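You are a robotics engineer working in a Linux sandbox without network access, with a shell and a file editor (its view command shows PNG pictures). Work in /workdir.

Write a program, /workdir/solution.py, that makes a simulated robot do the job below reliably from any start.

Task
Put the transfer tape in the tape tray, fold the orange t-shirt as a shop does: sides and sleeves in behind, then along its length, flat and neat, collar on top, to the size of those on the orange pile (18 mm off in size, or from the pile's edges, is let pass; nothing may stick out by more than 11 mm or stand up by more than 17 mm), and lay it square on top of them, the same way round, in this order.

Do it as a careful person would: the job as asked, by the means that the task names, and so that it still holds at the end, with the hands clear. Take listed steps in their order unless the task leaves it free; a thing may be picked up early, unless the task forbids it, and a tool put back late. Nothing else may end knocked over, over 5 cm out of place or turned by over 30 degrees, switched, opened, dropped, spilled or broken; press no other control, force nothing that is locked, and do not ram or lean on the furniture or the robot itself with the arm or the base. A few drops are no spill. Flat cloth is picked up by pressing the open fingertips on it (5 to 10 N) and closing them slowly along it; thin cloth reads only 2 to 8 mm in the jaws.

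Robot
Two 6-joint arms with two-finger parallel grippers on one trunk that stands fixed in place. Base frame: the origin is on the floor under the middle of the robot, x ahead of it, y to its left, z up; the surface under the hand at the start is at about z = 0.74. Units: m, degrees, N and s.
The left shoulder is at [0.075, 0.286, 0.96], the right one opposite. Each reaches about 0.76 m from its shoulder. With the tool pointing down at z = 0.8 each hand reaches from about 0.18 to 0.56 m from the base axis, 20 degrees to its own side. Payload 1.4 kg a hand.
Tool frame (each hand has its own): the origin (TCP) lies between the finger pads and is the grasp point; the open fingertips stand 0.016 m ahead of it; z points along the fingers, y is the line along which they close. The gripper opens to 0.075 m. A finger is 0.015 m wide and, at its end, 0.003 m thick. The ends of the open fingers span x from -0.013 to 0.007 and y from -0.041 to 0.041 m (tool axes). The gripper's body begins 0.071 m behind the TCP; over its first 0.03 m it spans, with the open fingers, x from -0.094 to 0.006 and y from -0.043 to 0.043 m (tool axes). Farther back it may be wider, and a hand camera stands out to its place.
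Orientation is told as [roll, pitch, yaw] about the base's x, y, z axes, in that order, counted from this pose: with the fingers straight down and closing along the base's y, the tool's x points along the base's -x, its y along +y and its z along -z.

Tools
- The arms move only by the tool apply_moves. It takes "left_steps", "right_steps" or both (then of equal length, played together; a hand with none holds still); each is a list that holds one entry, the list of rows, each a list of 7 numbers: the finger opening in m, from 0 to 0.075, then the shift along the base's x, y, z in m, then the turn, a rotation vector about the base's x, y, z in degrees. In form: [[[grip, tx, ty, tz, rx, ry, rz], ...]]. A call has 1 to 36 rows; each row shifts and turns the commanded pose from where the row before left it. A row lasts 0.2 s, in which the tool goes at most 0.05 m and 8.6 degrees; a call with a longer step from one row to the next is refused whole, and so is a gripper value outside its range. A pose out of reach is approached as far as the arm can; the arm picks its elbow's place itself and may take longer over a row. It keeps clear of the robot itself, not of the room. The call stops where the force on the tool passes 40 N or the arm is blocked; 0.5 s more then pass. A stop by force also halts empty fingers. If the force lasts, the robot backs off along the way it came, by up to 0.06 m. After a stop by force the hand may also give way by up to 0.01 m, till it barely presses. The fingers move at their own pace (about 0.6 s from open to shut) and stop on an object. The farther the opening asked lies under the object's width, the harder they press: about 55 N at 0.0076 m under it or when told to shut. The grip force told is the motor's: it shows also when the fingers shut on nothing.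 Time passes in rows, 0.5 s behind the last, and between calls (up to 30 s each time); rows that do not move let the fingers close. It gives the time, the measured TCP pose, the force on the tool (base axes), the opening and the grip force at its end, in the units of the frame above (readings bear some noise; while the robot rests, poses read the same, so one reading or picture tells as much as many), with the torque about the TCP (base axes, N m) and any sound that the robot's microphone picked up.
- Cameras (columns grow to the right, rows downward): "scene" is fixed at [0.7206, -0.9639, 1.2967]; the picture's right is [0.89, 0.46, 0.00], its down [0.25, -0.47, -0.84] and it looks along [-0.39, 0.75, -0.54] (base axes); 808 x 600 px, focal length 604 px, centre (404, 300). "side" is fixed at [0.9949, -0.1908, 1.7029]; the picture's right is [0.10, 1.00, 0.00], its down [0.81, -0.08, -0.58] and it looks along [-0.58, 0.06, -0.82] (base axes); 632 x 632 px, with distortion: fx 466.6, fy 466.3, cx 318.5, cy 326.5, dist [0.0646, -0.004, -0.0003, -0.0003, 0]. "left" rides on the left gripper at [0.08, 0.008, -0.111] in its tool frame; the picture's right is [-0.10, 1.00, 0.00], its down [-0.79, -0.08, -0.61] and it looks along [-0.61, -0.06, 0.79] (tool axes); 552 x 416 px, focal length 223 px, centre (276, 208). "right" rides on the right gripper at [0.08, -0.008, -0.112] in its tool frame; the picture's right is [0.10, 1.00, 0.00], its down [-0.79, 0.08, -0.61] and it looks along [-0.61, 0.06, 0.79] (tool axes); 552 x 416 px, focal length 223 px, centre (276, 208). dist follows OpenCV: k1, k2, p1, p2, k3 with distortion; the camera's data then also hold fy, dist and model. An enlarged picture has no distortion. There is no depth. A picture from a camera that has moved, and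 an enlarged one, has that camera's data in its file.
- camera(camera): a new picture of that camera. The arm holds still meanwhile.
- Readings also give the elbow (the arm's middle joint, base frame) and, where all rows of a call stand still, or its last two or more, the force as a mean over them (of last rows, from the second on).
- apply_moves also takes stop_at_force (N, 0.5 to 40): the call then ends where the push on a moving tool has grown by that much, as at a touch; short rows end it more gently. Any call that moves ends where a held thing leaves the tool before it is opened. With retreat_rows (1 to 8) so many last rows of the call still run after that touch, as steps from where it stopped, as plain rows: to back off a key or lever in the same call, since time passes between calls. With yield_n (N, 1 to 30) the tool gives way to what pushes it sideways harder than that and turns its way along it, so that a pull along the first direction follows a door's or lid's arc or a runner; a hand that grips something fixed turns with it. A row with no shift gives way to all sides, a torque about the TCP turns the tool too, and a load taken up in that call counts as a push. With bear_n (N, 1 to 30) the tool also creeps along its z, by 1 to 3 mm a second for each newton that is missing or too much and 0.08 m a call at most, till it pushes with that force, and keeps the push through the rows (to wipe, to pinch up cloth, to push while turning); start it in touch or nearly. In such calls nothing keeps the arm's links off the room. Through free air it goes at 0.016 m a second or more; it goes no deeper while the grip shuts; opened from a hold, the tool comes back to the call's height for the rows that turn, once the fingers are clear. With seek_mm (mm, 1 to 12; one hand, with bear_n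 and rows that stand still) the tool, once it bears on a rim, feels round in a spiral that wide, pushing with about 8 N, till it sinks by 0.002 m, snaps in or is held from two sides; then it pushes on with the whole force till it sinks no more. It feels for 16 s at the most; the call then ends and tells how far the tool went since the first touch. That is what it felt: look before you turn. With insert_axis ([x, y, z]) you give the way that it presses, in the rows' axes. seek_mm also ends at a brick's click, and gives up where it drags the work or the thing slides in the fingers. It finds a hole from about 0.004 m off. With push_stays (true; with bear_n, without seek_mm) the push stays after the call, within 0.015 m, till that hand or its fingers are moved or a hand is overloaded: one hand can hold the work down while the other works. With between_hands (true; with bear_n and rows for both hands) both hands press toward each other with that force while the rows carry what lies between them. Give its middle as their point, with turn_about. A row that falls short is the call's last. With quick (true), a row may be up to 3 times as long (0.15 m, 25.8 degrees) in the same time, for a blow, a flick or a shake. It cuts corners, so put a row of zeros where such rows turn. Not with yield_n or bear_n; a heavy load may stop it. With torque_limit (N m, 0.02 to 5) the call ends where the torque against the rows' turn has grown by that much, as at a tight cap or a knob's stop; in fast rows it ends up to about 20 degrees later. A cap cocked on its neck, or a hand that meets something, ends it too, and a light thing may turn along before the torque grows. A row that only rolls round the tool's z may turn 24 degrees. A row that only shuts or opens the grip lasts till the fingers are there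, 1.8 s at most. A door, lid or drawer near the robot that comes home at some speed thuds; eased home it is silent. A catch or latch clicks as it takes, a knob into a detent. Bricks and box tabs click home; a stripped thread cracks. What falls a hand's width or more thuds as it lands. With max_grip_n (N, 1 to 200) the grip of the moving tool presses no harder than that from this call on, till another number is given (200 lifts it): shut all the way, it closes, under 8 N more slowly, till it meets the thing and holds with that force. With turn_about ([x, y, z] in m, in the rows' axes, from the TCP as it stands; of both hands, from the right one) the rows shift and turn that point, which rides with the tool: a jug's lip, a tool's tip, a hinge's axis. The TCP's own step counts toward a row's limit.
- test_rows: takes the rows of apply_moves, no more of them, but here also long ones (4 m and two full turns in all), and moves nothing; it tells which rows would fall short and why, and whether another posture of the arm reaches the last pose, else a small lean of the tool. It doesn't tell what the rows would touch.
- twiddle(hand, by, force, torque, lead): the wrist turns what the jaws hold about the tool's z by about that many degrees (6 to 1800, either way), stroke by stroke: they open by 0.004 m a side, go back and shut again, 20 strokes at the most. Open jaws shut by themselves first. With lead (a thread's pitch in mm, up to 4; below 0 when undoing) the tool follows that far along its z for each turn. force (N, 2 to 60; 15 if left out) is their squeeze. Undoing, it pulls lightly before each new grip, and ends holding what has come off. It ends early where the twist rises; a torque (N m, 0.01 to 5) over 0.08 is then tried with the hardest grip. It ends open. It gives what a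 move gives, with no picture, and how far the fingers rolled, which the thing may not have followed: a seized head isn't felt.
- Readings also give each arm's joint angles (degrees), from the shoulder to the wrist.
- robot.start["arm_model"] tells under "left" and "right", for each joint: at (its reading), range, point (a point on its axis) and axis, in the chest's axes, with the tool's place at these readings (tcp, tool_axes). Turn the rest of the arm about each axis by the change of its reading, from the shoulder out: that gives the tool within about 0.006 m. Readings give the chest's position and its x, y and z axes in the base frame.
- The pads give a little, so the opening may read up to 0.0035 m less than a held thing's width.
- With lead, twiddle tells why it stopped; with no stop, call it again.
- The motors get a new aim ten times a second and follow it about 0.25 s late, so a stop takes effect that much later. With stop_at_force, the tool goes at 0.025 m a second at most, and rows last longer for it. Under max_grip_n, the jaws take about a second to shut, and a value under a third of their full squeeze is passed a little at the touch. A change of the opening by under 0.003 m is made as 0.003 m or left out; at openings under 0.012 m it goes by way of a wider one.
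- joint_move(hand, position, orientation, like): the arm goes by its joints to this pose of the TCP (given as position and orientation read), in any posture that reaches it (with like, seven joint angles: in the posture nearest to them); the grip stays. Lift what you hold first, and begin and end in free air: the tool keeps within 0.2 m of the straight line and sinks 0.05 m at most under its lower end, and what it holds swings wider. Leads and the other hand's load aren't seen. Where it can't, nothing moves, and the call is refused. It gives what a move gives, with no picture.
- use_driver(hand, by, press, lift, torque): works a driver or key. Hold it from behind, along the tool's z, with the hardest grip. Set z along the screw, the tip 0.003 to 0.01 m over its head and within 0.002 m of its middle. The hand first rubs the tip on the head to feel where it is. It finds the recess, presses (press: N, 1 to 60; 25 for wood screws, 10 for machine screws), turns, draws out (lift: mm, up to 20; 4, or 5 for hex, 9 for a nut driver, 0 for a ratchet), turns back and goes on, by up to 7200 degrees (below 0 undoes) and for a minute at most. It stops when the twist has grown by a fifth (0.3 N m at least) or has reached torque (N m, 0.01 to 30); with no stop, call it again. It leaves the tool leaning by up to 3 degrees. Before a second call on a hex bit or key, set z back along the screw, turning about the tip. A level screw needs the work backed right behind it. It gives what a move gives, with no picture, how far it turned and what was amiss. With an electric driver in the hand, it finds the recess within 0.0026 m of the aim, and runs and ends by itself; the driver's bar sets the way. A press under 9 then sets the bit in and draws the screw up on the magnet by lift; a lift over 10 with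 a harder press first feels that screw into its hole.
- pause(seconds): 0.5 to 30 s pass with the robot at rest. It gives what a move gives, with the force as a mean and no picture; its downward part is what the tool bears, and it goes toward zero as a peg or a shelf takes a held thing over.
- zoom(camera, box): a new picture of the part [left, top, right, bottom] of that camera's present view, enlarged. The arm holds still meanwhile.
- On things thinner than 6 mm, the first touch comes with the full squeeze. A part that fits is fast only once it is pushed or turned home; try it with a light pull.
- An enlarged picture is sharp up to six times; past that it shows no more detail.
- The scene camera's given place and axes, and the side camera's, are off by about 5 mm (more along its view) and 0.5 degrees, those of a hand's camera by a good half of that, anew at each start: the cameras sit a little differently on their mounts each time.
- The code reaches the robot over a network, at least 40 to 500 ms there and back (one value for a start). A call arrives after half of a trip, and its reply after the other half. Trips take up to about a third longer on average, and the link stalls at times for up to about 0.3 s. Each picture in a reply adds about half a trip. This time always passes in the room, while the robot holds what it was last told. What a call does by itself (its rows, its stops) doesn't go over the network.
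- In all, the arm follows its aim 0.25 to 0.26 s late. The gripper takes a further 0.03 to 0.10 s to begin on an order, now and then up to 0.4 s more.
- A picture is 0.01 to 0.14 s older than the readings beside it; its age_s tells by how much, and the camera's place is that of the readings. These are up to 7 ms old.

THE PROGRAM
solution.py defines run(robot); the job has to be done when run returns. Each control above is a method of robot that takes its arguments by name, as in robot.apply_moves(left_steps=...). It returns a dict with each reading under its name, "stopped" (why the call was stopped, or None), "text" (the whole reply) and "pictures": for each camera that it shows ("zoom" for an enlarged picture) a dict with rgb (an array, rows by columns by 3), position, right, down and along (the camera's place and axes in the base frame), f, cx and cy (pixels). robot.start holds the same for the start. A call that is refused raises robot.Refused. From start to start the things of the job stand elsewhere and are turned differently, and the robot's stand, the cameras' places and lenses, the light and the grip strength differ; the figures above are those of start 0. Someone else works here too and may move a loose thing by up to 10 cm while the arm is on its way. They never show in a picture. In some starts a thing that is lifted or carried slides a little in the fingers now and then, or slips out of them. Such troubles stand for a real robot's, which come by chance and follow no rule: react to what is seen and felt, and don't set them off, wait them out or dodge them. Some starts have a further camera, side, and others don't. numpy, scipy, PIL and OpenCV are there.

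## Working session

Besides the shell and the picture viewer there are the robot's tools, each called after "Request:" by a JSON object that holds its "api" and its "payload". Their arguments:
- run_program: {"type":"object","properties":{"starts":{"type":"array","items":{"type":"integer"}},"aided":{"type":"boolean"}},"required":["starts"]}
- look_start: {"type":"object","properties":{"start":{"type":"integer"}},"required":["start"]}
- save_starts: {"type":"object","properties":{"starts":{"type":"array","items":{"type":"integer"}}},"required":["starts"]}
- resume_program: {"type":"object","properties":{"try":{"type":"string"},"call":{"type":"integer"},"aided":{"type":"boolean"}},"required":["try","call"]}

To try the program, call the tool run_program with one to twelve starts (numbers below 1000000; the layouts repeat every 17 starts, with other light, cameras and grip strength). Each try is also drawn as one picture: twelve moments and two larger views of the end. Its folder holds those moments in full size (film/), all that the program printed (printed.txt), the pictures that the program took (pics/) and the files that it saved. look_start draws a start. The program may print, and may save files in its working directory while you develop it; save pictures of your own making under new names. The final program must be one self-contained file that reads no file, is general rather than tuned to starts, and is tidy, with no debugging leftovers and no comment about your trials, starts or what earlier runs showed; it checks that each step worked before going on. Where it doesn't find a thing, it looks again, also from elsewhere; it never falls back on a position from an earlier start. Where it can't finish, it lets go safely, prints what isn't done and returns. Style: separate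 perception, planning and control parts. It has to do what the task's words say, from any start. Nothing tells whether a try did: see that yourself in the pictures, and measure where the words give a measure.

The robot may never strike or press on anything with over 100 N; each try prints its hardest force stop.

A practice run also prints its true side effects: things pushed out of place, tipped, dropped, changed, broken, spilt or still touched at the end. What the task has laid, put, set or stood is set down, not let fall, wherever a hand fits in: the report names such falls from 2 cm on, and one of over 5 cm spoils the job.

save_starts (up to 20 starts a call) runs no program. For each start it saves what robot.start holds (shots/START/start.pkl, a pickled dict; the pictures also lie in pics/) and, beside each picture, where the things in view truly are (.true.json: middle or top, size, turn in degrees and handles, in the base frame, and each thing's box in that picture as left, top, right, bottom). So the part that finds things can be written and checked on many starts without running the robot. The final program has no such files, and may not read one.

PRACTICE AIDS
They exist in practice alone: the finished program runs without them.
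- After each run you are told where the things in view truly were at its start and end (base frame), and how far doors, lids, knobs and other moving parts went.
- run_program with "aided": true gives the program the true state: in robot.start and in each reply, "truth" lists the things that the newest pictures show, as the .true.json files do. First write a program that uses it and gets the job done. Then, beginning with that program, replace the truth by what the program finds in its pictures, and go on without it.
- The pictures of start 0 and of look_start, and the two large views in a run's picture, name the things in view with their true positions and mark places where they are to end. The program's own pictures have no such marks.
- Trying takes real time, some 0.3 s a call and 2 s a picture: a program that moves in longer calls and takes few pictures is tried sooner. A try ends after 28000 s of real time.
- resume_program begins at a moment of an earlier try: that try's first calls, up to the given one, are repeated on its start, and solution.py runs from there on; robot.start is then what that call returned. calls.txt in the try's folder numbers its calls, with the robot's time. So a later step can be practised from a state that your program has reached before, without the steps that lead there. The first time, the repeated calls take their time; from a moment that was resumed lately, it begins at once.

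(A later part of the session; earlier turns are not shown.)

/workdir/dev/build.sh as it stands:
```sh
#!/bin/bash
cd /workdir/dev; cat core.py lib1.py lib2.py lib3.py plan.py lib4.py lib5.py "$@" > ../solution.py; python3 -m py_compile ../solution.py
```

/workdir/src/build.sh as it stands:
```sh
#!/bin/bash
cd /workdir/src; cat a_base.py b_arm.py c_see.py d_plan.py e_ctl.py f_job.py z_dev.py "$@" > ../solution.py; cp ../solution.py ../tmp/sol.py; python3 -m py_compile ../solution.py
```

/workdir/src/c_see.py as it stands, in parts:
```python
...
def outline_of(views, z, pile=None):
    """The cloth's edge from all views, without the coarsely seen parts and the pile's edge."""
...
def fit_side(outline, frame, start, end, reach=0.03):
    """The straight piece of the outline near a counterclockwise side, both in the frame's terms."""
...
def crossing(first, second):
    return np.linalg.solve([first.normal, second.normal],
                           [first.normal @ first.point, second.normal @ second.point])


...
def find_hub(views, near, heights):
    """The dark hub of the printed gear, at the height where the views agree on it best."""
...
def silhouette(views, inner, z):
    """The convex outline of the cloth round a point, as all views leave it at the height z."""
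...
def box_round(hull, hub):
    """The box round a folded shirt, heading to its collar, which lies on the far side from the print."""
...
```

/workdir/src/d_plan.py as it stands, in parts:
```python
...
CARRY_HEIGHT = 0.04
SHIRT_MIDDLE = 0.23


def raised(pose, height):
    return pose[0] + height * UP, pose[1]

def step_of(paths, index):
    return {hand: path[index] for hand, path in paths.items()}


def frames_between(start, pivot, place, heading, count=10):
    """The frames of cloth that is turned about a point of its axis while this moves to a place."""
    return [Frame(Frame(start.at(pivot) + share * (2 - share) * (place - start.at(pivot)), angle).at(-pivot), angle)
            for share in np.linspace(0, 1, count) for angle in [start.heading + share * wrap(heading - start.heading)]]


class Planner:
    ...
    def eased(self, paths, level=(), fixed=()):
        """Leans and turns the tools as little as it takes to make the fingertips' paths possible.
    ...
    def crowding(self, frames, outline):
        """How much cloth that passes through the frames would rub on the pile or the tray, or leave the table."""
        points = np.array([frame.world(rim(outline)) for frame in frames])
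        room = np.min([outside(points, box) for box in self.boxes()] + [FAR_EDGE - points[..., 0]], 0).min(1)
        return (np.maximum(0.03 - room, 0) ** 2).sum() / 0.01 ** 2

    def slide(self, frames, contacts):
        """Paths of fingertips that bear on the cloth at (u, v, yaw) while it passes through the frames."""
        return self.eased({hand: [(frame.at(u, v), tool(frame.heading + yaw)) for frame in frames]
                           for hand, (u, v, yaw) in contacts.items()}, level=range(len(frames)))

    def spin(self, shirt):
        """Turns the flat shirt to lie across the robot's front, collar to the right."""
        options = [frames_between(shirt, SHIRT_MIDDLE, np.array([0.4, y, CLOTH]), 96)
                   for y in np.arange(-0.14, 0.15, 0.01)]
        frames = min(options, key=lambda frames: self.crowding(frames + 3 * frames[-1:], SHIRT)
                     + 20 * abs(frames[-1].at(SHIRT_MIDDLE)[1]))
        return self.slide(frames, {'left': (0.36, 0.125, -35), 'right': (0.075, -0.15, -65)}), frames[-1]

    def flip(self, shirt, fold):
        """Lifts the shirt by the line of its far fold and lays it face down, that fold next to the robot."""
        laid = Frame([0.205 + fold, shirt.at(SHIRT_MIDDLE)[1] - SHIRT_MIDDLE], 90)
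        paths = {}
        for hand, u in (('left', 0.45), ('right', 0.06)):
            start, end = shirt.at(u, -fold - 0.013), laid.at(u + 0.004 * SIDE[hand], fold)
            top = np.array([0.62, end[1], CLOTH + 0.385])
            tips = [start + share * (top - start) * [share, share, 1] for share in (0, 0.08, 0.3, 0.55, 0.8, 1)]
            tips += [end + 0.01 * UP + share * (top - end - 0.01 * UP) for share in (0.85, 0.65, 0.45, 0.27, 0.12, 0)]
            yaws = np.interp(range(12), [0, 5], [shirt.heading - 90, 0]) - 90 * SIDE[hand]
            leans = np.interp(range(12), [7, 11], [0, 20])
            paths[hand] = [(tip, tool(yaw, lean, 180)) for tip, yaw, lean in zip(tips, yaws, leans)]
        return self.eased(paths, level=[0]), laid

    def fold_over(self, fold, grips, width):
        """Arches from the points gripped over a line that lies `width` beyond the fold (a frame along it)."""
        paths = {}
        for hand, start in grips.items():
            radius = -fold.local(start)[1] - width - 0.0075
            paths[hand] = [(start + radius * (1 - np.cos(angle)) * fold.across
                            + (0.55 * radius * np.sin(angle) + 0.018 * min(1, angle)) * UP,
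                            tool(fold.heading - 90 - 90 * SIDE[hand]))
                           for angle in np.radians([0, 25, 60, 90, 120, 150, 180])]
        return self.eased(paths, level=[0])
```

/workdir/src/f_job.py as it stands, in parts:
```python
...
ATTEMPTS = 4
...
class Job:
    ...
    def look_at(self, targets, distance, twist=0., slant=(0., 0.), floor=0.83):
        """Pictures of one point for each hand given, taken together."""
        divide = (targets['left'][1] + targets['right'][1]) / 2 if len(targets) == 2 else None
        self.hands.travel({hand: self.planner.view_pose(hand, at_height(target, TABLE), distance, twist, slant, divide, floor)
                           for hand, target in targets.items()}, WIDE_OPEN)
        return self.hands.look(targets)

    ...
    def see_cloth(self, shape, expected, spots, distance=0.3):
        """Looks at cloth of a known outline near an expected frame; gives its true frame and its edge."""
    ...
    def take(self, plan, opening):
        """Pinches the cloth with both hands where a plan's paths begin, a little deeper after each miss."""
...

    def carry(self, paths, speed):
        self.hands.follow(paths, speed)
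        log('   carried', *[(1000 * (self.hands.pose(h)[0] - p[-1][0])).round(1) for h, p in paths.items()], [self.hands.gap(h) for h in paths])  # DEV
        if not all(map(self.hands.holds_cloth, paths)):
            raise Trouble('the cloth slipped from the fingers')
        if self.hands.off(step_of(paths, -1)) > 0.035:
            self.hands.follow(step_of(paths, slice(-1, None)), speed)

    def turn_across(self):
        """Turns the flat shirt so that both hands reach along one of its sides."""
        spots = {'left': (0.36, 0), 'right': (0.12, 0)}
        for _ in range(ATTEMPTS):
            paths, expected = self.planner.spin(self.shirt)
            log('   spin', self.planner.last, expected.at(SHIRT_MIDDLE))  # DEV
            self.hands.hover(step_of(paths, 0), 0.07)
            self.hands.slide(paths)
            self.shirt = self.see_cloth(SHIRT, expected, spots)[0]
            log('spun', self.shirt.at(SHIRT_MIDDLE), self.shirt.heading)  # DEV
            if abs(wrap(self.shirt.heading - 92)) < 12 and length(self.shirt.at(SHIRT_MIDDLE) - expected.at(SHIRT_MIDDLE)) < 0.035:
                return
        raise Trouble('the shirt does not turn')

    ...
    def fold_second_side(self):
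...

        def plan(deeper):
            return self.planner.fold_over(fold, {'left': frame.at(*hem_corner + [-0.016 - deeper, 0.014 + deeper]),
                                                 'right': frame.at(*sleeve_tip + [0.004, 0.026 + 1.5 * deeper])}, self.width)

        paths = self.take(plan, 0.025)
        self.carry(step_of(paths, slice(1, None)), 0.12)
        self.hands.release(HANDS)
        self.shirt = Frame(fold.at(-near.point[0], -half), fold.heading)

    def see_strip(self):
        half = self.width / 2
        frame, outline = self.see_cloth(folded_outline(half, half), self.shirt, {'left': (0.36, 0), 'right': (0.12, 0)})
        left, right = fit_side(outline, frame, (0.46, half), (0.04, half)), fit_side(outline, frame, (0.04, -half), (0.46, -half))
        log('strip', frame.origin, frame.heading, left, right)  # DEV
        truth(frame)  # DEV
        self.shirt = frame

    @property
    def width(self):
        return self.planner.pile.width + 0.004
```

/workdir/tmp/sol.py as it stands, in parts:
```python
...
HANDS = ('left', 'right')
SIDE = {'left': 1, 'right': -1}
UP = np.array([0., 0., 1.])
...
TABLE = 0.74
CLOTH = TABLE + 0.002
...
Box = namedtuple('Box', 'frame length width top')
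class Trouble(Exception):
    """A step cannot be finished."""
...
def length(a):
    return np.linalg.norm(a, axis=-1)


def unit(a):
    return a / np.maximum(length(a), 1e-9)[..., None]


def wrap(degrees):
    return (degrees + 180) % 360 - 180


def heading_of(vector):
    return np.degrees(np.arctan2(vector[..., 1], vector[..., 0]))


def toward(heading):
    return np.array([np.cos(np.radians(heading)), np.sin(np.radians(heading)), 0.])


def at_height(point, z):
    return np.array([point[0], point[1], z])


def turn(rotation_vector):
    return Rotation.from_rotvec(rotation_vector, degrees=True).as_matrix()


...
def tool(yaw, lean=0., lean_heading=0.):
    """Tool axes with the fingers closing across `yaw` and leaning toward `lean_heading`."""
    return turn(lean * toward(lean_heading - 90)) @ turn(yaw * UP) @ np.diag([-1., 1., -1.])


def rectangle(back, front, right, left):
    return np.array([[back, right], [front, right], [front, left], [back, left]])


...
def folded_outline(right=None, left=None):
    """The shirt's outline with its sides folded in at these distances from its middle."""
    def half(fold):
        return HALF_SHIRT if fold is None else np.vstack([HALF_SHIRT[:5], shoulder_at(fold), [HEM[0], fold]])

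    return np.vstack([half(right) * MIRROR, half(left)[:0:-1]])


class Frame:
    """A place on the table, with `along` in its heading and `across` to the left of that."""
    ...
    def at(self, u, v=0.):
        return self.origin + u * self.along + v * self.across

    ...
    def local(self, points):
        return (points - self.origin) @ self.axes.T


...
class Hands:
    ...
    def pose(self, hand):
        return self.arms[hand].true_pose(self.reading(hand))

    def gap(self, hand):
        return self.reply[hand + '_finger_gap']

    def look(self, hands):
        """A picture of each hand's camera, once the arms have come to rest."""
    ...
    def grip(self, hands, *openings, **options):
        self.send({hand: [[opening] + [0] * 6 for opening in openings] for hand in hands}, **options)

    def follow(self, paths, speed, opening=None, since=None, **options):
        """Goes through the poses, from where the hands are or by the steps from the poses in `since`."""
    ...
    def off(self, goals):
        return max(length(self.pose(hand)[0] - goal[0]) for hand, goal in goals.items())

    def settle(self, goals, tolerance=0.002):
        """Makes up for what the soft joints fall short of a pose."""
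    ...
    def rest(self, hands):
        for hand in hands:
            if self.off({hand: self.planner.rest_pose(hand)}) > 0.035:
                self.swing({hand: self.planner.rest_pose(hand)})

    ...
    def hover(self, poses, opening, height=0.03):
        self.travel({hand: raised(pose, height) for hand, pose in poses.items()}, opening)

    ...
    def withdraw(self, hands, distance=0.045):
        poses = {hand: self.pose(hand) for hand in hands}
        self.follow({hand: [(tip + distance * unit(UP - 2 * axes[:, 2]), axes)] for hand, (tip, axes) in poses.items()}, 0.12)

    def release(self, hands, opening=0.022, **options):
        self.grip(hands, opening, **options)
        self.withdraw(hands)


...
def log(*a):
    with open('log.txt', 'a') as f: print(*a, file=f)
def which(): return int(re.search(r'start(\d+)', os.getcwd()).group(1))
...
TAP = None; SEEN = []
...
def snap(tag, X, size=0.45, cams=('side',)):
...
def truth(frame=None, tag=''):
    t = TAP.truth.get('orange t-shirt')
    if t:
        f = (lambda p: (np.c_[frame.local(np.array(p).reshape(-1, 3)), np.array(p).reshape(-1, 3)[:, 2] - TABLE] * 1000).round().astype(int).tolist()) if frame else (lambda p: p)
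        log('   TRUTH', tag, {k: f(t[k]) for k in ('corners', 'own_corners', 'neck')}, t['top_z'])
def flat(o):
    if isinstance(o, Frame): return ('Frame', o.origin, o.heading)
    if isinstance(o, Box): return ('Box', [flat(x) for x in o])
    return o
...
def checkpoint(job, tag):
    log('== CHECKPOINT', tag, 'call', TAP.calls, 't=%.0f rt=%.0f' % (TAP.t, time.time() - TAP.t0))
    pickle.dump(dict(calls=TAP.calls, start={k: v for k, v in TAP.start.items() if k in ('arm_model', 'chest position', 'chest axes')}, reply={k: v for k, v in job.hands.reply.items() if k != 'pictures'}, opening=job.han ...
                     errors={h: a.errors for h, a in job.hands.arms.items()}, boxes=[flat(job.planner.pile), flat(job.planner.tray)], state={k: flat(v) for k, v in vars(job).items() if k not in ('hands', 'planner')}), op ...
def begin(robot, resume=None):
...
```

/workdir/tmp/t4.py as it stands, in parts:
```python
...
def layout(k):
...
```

View /workdir/tmp/m1.png

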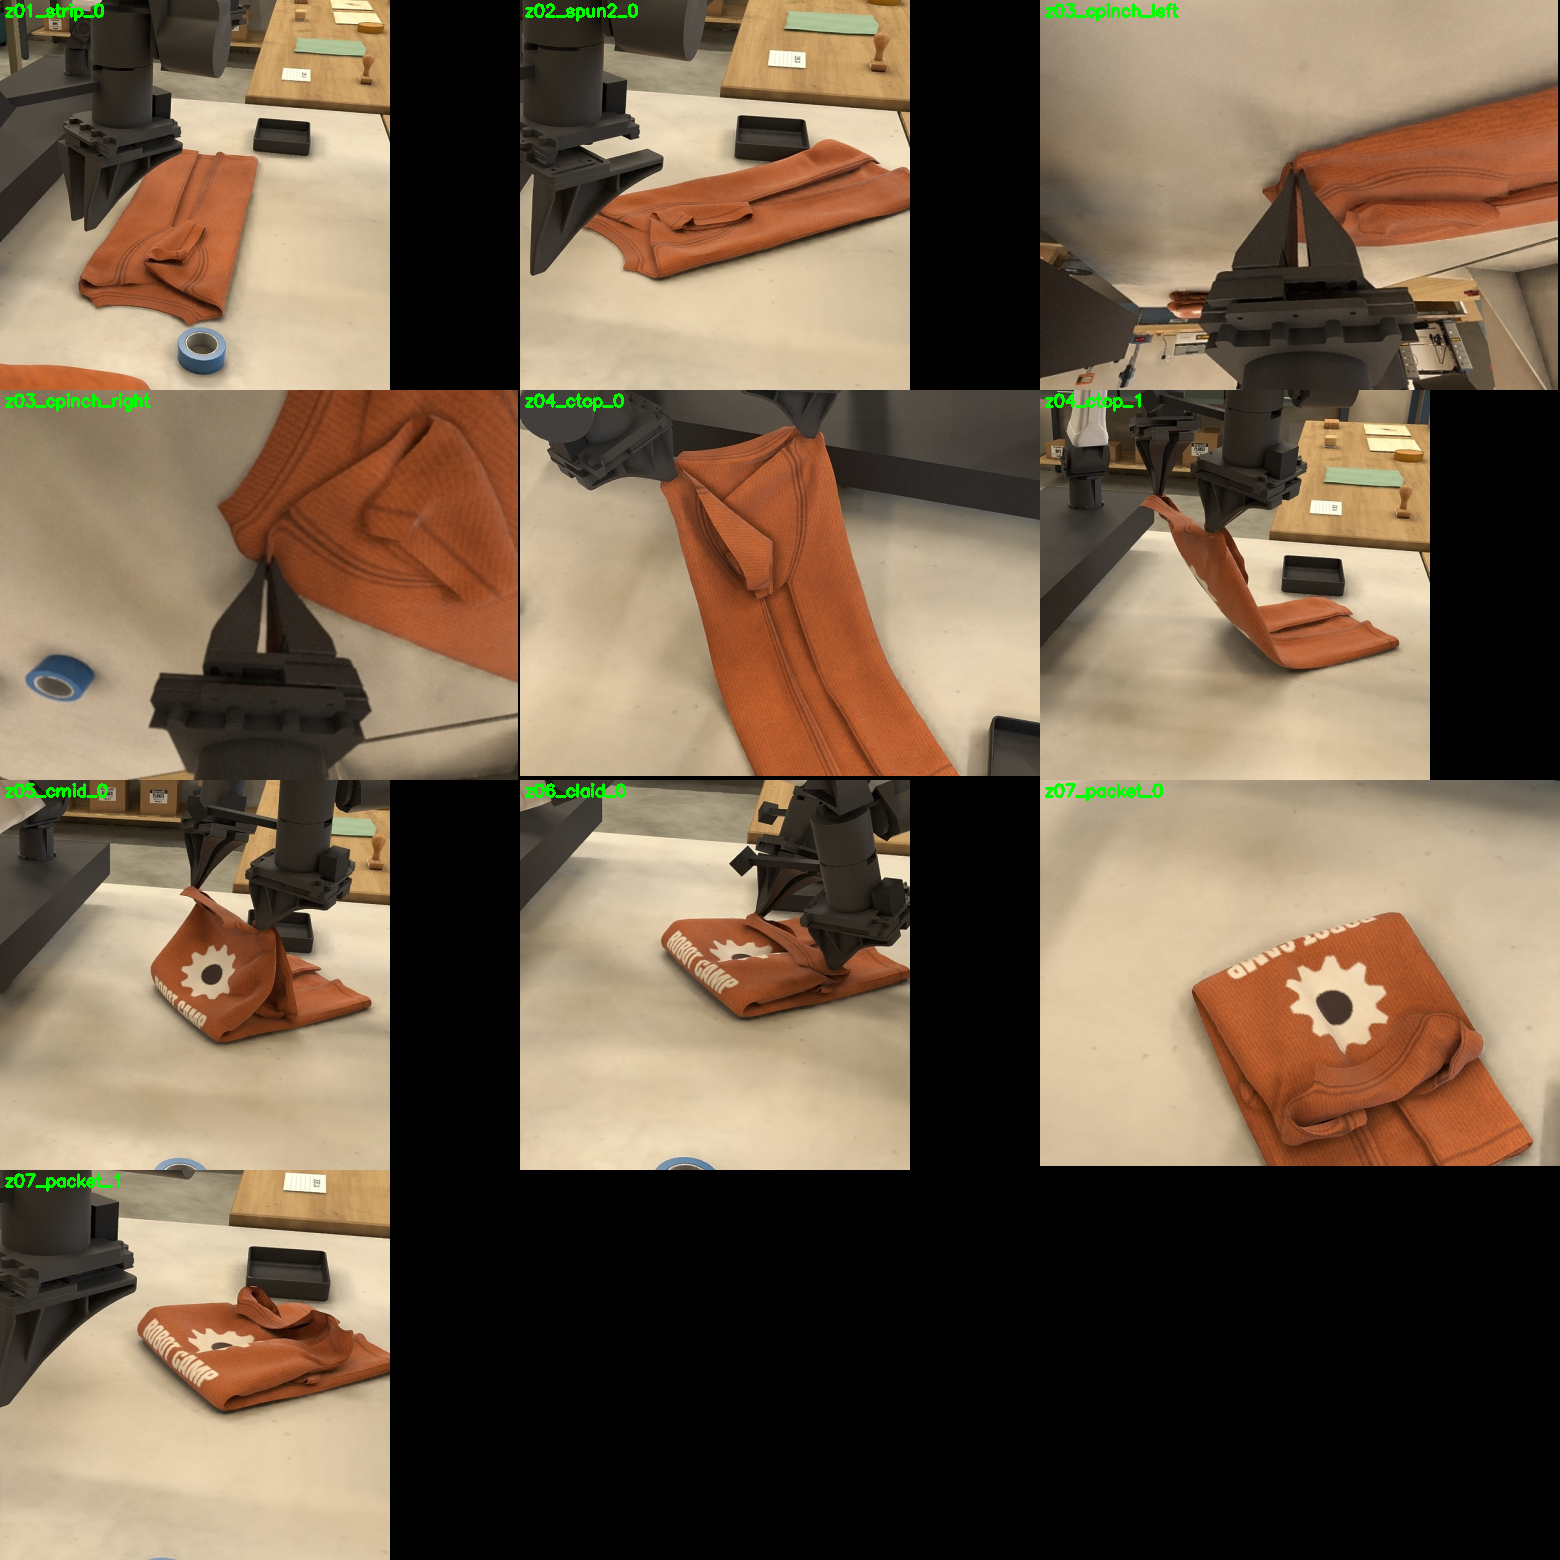

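View /workdir/tmp/m2.png

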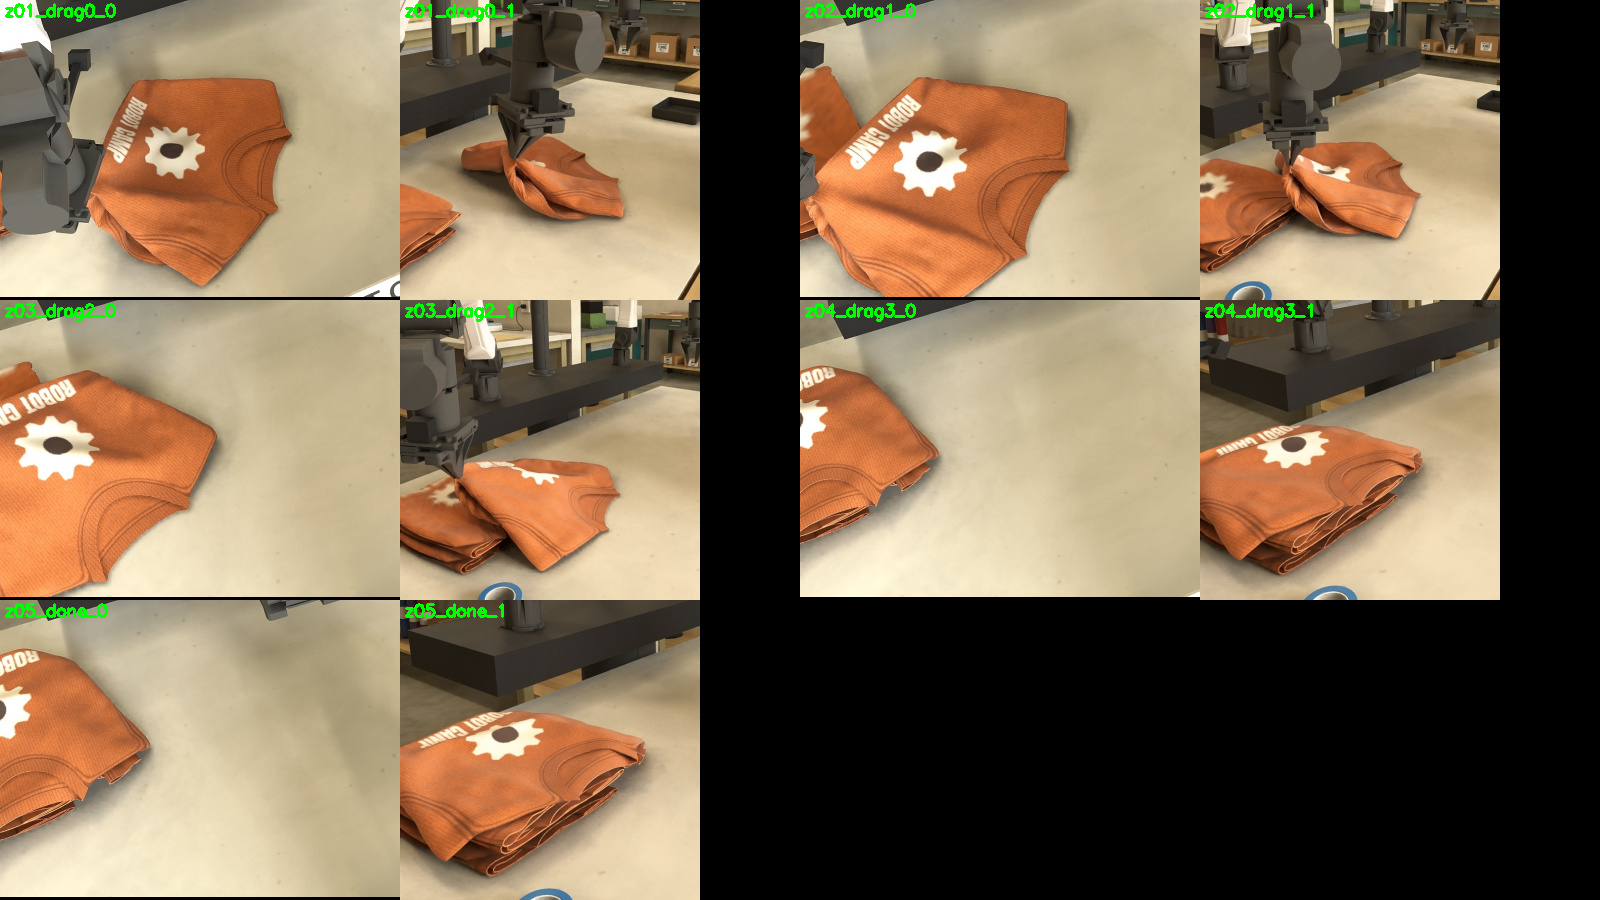

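```bash
cd /workdir/src; python3 - <<'EOF'
import re
p=open('d_plan.py').read()
p=p.replace("shirt.at(u, -fold - 0.013)","shirt.at(u, -fold - 0.009)")
p=p.replace("radius = -fold.local(start)[1] - width - 0.0075","radius = -fold.local(start)[1] - width - 0.02")
p=p.replace("SHIRT_MIDDLE = 0.23\n","""SHIRT_MIDDLE = 0.23
HALF_LENGTH = 0.243
# Dragged by a corner, a folded shirt follows like a trailer this long and at this angle to its collar.
TRAILER, TRAILER_ANGLE, TRAILER_ANGLE_ON_PILE = 0.2, 38, 35
""")
p=p.rstrip('\n')+'''

    def strip_slide(self, strip, width):
        """Turns the strip to where both hands can fold it along its length; gives its frame there too."""
        outline, options = folded_outline(width / 2, width / 2), []
        for heading, y in product(range(36, 61, 4), np.arange(-0.26, 0.05, 0.015)):
            fold = Frame([0.25, y], heading)
            frames = frames_between(strip, 0.35, fold.at(0.41), heading)
            options.append((self.crowding(frames + 3 * [frames[-1], fold], outline)
                            + (abs(y + 0.17) / 0.05) ** 2 + (abs(heading - 42) / 10) ** 2, frames))
        cost, frames = min(options, key=lambda option: option[0])
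        self.cost = cost  # DEV
        return self.slide(frames, {'left': (0.4, 0, -90), 'right': (0.05, 0, -90)}), frames[-1]

    def shoulders(self, strip, steps, spread, level=()):
        """Paths of both hands beside each other over the strip, through steps of (u, height, lean)."""
        return self.eased({hand: [(strip.at(u, SIDE[hand] * spread) + height * UP,
                                   turn(lean * strip.across) @ tool(strip.heading - 90 - 15 * SIDE[hand]))
                                  for u, height, lean in steps] for hand in HANDS}, level)

    def collar_lift(self, strip, u, spread):
        """Lifts the strip by its shoulders, which draws the hem nearer."""
        return self.shoulders(strip, [(u, 0, 0), (u, 0.03, 0), (u - 0.015, 0.12, 0), (u - 0.05, 0.22, 0),
                                      (u - 0.1, 0.275, 0)], spread, [0])

    def collar_lay(self, hem, spread, end=-0.04, lean=35):
        """Lays the lifted shoulders on the hem (a frame at its middle)."""
        return self.shoulders(hem, [(end - 0.205, 0.225, 0), (end - 0.13, 0.17, lean / 3), (end - 0.06, 0.105, lean / 1.5),
                                    (end - 0.015, 0.05, lean), (end, 0.022, lean)], spread)

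    def packet_slide(self, packet):
        """Brings the folded shirt to where its way onto the pile begins."""
        pile, outline = self.pile.frame, rectangle(-1, 1, -1, 1) * [packet.length / 2, packet.width / 2]
        options = [frames_between(packet.frame, 0, pile.at(0.155 - back, 0.36), pile.heading + 45)
                   for back in np.arange(0, 0.1, 0.01)]
        frames = min(options, key=lambda frames: self.crowding(frames[-1:], outline)
                     + 100 * length(frames[-1].origin - options[0][-1].origin))
        return self.slide(frames, {'right': (0, 0, -45)}), frames[-1]

    def drag(self, packet, corner, goal, final_angle=TRAILER_ANGLE_ON_PILE, top=0.06, count=16):
        """Tows the folded shirt by a corner of its fold up onto the pile, so that it ends in line with it."""
        first, last = toward(packet.heading + TRAILER_ANGLE), toward(self.pile.frame.heading + final_angle)
        start, end = corner + TRAILER * first, goal + TRAILER * last
        knots = np.array([start, start - 0.3 * length(end - start) * first, end + 0.45 * length(end - start) * last, end])
        t = np.linspace(0, 1, count)[:, None]
        axle = np.hstack([(1 - t) ** 3, 3 * t * (1 - t) ** 2, 3 * t ** 2 * (1 - t), t ** 3]) @ knots
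        ahead = unit(np.hstack([(1 - t) ** 2, 2 * t * (1 - t), t ** 2]) @ np.diff(knots, axis=0))
        tips = axle + TRAILER * ahead
        gone = np.r_[0, np.cumsum(length(np.diff(tips, axis=0)))]
        tips[:, 2] = np.interp(gone, [0, 0.07, gone[-1] - 0.08, gone[-1]],
                               [CLOTH, self.pile.top + top, self.pile.top + top, self.pile.top + 0.018])
        yaws = heading_of(-ahead) - TRAILER_ANGLE - 90
        return self.eased({'right': [(tip, tool(yaw)) for tip, yaw in zip(tips, yaws)]}, level=[0])


'''
open('d_plan.py','w').write(p)

p=open('f_job.py').read()
a=p.index("    def carry(self, paths, speed):"); b=p.index("    def turn_across")
p=p[:a]+'''    def carry(self, paths, speed):
        """Takes pinched cloth along the paths; where an arm falls short, on from the next step."""
        done, count = 0, max(map(len, paths.values()))
        while done < count:
            self.hands.follow(step_of(paths, slice(done, None)), speed)
            log('   carried', *[(1000 * (self.hands.pose(h)[0] - p[-1][0])).round(1) for h, p in paths.items()], [self.hands.gap(h) for h in paths])  # DEV
            if not all(map(self.hands.holds_cloth, paths)):
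                raise Trouble('the cloth slipped from the fingers')
            done += 1 + np.argmin([self.hands.off(step_of(paths, index)) for index in range(done, count)])

    def stroke_out(self, ends, way):
        """Lets go low over the cloth and strokes the pinched ends flat."""
        self.hands.settle(ends)
        self.hands.grip(ends, 0.02)
        self.hands.follow(self.planner.eased({hand: [(tip + share * way, axes) for share in (0.5, 1)]
                                              for hand, (tip, axes) in ends.items()}), 0.06)
        self.hands.withdraw(ends)

'''+p[b:]
a=p.index("        def plan(deeper):\n            return self.planner.fold_over"); b=p.index("    def see_strip")
p=p[:a]+'''        def plan(deeper):
            sleeve = sleeve_tip + 0.024 * cuff.normal[::-1] * [-1, 1] - (0.022 + deeper) * cuff.normal
            return self.planner.fold_over(fold, {'left': frame.at(*hem_corner + [-0.018 - deeper, 0.017 + deeper]),
                                                 'right': frame.at(*sleeve)}, self.width)

        paths = self.take(plan, 0.03)
        self.carry(step_of(paths, slice(1, None)), 0.12)
        self.stroke_out({hand: (at_height(paths[hand][-1][0], CLOTH + height), paths[hand][-1][1])
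                         for hand, height in (('left', 0.007), ('right', 0.01))}, 0.05 * fold.across)
        self.shirt = Frame(fold.at(-near.point[0], -half), fold.heading)

'''+p[b:]
a=p.index("    def see_strip"); b=p.index("    @property")
p=p[:a]+'''    def see_strip(self):
        """Measures the shirt with both sides in; its frame then lies midway between the folds."""
        half = self.width / 2
        frame, outline = self.see_cloth(folded_outline(half, half), self.shirt, {'left': (0.36, 0), 'right': (0.12, 0)})
        left = fit_side(outline, frame, (0.46, half), (0.04, half))
        right = fit_side(outline, frame, (0.04, -half), (0.46, -half))
        middle = Frame(frame.at(*(left.point + right.point) / 2), frame.heading + heading_of(left.normal - right.normal) - 90)
        self.shirt = Frame(middle.at(-0.25), middle.heading)
        log('strip', self.shirt.origin, self.shirt.heading, 'width %.4f taper %.1f' % (left.point[1] - right.point[1], wrap(heading_of(left.normal) - heading_of(-right.normal))))  # DEV
        truth(self.shirt)  # DEV
        return left.point[1] - right.point[1], outline

    def turn_strip(self):
        width = self.see_strip()[0]
        paths, self.shirt = self.planner.strip_slide(self.shirt, width)
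        log('   strip slide', self.planner.cost, self.planner.last, self.shirt.origin, self.shirt.heading)  # DEV
        self.hands.hover(step_of(paths, 0), 0.07, 0.045)
        self.hands.slide(paths)

    def fold_in_half(self, u=0.027, end=-0.04, lean=35, low=0.016, stroke=0.05, inset=0.012):
        """Lifts the strip by its shoulders and lays them on the hem, so that the collar comes on top."""
        width, outline = self.see_strip()
        strip, half = self.shirt, width / 2
        paths = self.take(lambda deeper: self.planner.collar_lift(strip, u + deeper, half - inset - deeper / 2), 0.03)
        self.carry(step_of(paths, slice(1, None)), 0.14)
        outline = outline_of(self.hands.look(HANDS), CLOTH + 0.004, self.planner.pile)
        hem = fit_side(outline, strip, (0.22, -0.08), (0.22, 0.08), 0.07)
        u_hem = hem.point[0]
        left = fit_side(outline, strip, (u_hem - 0.005, half), (u_hem - 0.1, half))
        right = fit_side(outline, strip, (u_hem - 0.1, -half), (u_hem - 0.005, -half))
        corners = np.array([crossing(hem, left), crossing(hem, right)])
        log('   hem', hem, left, right, corners)  # DEV
        truth(strip)  # DEV
        hem = Frame(strip.at(*corners.mean(0)), strip.heading + heading_of(left.normal - right.normal) - 90)
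        paths = self.planner.collar_lay(hem, half - inset, end, lean)
        log('   lay', self.planner.last)  # DEV
        self.carry(paths, 0.12)
        snap('laid', hem.at(-0.1), 0.33, ('scene',))  # DEV
        self.stroke_out({hand: (at_height(path[-1][0], CLOTH + low), path[-1][1]) for hand, path in paths.items()}, stroke * hem.along)
        self.shirt = Frame(hem.at(-HALF_LENGTH / 2), hem.heading)

    def see_packet(self):
        self.hands.rest(['left'])
        for attempt in range(ATTEMPTS):
            views = [view for twist, slant in ((-70, (0, -20)), (0, (0, 0)), (70, (0, 20)))
                     for view in self.look_at({'right': self.shirt.origin}, 0.33 + 0.03 * attempt, twist, slant)]
            packet = find_packet(views, self.shirt.origin)
            if packet:
                log('packet', packet.frame.origin, packet.frame.heading, packet[1:])  # DEV
                truth(packet.frame)  # DEV
                self.shirt = packet.frame
                return packet
        raise Trouble('the folded shirt is not to be seen')

    def bring_to_pile(self):
        paths, self.shirt = self.planner.packet_slide(self.see_packet())
        log('   packet slide', self.planner.last, self.shirt.origin, self.shirt.heading)  # DEV
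        self.hands.hover(step_of(paths, 0), 0.07, 0.06)
        self.hands.slide(paths)

    def lay_on_pile(self, inset=(0.012, 0.016), opening=0.04, **options):
        packet, pile = self.see_packet(), self.planner.pile
        corner = -np.array([packet.length, packet.width]) / 2 + inset
        paths = self.take(lambda deeper: self.planner.drag(packet.frame, packet.frame.at(*corner + deeper),
                                                           pile.frame.at(*corner + deeper + [0.003, 0.002]), **options), opening)
        self.carry(step_of(paths, slice(1, 9)), 0.09)
        snap('drag', pile.frame.at(0.08, 0.1), 0.4, ('scene',))  # DEV
        self.carry(step_of(paths, slice(9, None)), 0.09)
        self.hands.settle(step_of(paths, -1))
        self.hands.release(['right'], 0.03)

'''+p[b:]
open('f_job.py','w').write(p)

p=open('c_see.py').read()
p=p.rstrip('\n')+'''


def find_packet(views, near):
    """The folded shirt on the table."""
    hub = find_hub(views, near, TABLE + np.arange(0.005, 0.05, 0.001))
    hull = None if hub is None else silhouette(views, hub, TABLE + 0.01)
    return None if hull is None else box_round(hull, hub)


'''
open('c_see.py','w').write(p)
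EOF
cat > x1.py <<'EOF'
VAR=[dict(),dict(lean=50,low=0.02),dict(u=0.018,end=-0.03),dict(u=0.018,end=-0.03,lean=50,low=0.012),dict(lean=20,low=0.012),dict(u=0.022,end=-0.045,stroke=0.07,low=0.014)]
def main(robot):
    job = begin(robot)
    for step in ('survey', 'put_tape_away', 'turn_across', 'fold_first_side', 'fold_second_side', 'turn_strip'):
        getattr(job, step)(); checkpoint(job, step)
    v=VAR[which()%6]; log(v)
    job.fold_in_half(**v); checkpoint(job,'fold_in_half')
    job.hands.rest(HANDS); snap('packet',job.shirt.origin,0.33,('scene',))
    job.bring_to_pile(); checkpoint(job,'bring_to_pile')
    job.lay_on_pile(); checkpoint(job,'lay_on_pile')
    P=job.planner.pile
    for twist, slant in ((-70, (0, -20)), (0, (0, 0)), (70, (0, 20))): job.look_at({'right': P.frame.origin}, 0.36, twist, slant)
    job.look_at({'right':(0.4,0)},0.3); snap('done',P.frame.origin+0.04*UP,0.33,('scene',))
    t=TAP.truth['folded orange t-shirt']; truth(Frame(t['centre'],t['yaw']+90),'in true pile frame')
EOF
./build.sh x1.py; cd ..; cat > tmp/t5.py <<'EOF'
import sys; sys.path.insert(0,'/workdir/tmp')
from t4 import *
for k in range(17):
    if k==8: continue
    P,sh,tape=layout(k); t0=time.time()
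    paths,e=P.spin(sh); fr=Frame(Frame(e.at(.23),92).at(-.23),92)
    paths,laid=P.flip(fr,0.106)
    paths,strip=P.strip_slide(laid,0.212); a=P.last; c0=P.cost
    P.collar_lift(strip,0.027,0.094); b=P.last
    hem=Frame(strip.at(0.21),strip.heading)
    P.collar_lay(hem,0.094); c=P.last
    pk=Box(Frame(hem.at(-0.122),hem.heading),0.244,0.212,0.77)
    paths,f=P.packet_slide(pk); d=P.last
    P.drag(f,f.at(-0.11,-0.09),P.pile.frame.at(-0.11,-0.09)); g=P.last
    print(k,strip.origin[:2],strip.heading,'%.1f'%c0,*['%.1f %s'%(x[0],x[1].astype(int)) for x in (a,b,c,d,g)],f.origin[:2],'%.1fs'%(time.time()-t0))
EOF
python3 tmp/t5.py
```

```text
0 [ 0.293 -0.203] 44.0 6.8 0.0 [15 15  1  0  0  0] 0.0 [26  7  0  1  6  0] 0.0 [16  7  0 16 17  0] 0.0 [0 0 0] 0.0 [0 0 0] [ 0.438 -0.209] 1.5s
1 [ 0.29  -0.185] 48.0 1.8 0.0 [8 9 0 0 0 0] 0.1 [25  6  7  2  6  0] 0.0 [13  6  0 17 17  0] 0.0 [0 2 0] 0.0 [0 0 0] [ 0.532 -0.175] 1.7s
2 [ 0.293 -0.203] 44.0 7.1 0.0 [15 15  1  0  0  0] 0.0 [26  7  0  1  6  0] 0.0 [16  7  0 16 17  0] 0.0 [1 3 0] 0.0 [2 4 0] [ 0.545 -0.207] 2.2s
3 [ 0.29  -0.125] 48.0 0.4 0.0 [5 6 0 0 0 0] 0.1 [15  5  7  3  5  1] 0.0 [ 8  6  0 21 22  0] 0.0 [0 0 0] 0.0 [0 0 0] [ 0.421 -0.021] 1.7s
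4 [ 0.29  -0.185] 48.0 1.8 0.0 [8 9 0 0 0 0] 0.1 [25  6  7  2  6  0] 0.0 [13  6  0 17 17  0] 0.0 [0 0 0] 0.0 [3 6 0] [ 0.501 -0.171] 1.8s
5 [ 0.29  -0.125] 48.0 0.4 0.0 [5 6 0 0 0 0] 0.1 [15  5  7  3  5  1] 0.0 [ 8  6  0 21 22  0] 0.0 [0 0 0] 0.0 [0 0 0] [ 0.382 -0.022] 2.0s
6 [ 0.293 -0.203] 44.0 7.4 0.0 [15 15  1  0  0  0] 0.0 [26  7  0  1  6  0] 0.0 [16  7  0 16 17  0] 0.0 [0 0 0] 0.0 [4 7 0] [ 0.407 -0.149] 2.0s
7 [ 0.293 -0.203] 44.0 6.9 0.0 [15 15  1  0  0  0] 0.0 [26  7  0  1  6  0] 0.0 [16  7  0 16 17  0] 0.0 [0 0 0] 0.0 [0 0 0] [ 0.423 -0.167] 1.9s
9 [ 0.29 -0.08] 48.0 1.2 0.0 [4 4 0 0 0 0] 0.1 [13  5  7  5  4  1] 0.0 [ 7  6  0 24 26  0] 0.0 [ 2 23  1] 0.0 [0 0 0] [0.533 0.016] 2.0s
10 [ 0.29  -0.125] 48.0 0.4 0.0 [5 6 0 0 0 0] 0.1 [15  5  7  3  5  1] 0.0 [ 8  6  0 21 22  0] 0.0 [0 0 0] 0.0 [0 3 0] [ 0.465 -0.09 ] 2.0sTraceback (most recent call last):
  File "/workdir/tmp/t5.py", line 5, in <module>
    P,sh,tape=layout(k); t0=time.time()
              ~~~~~~^^^
  File "/workdir/tmp/t4.py", line 13, in layout
    P.tray=Box(Frame(T['tape tray']['centre'],90),0.13,0.118,0.768)
                     ~^^^^^^^^^^^^^
KeyError: 'tape tray'
```

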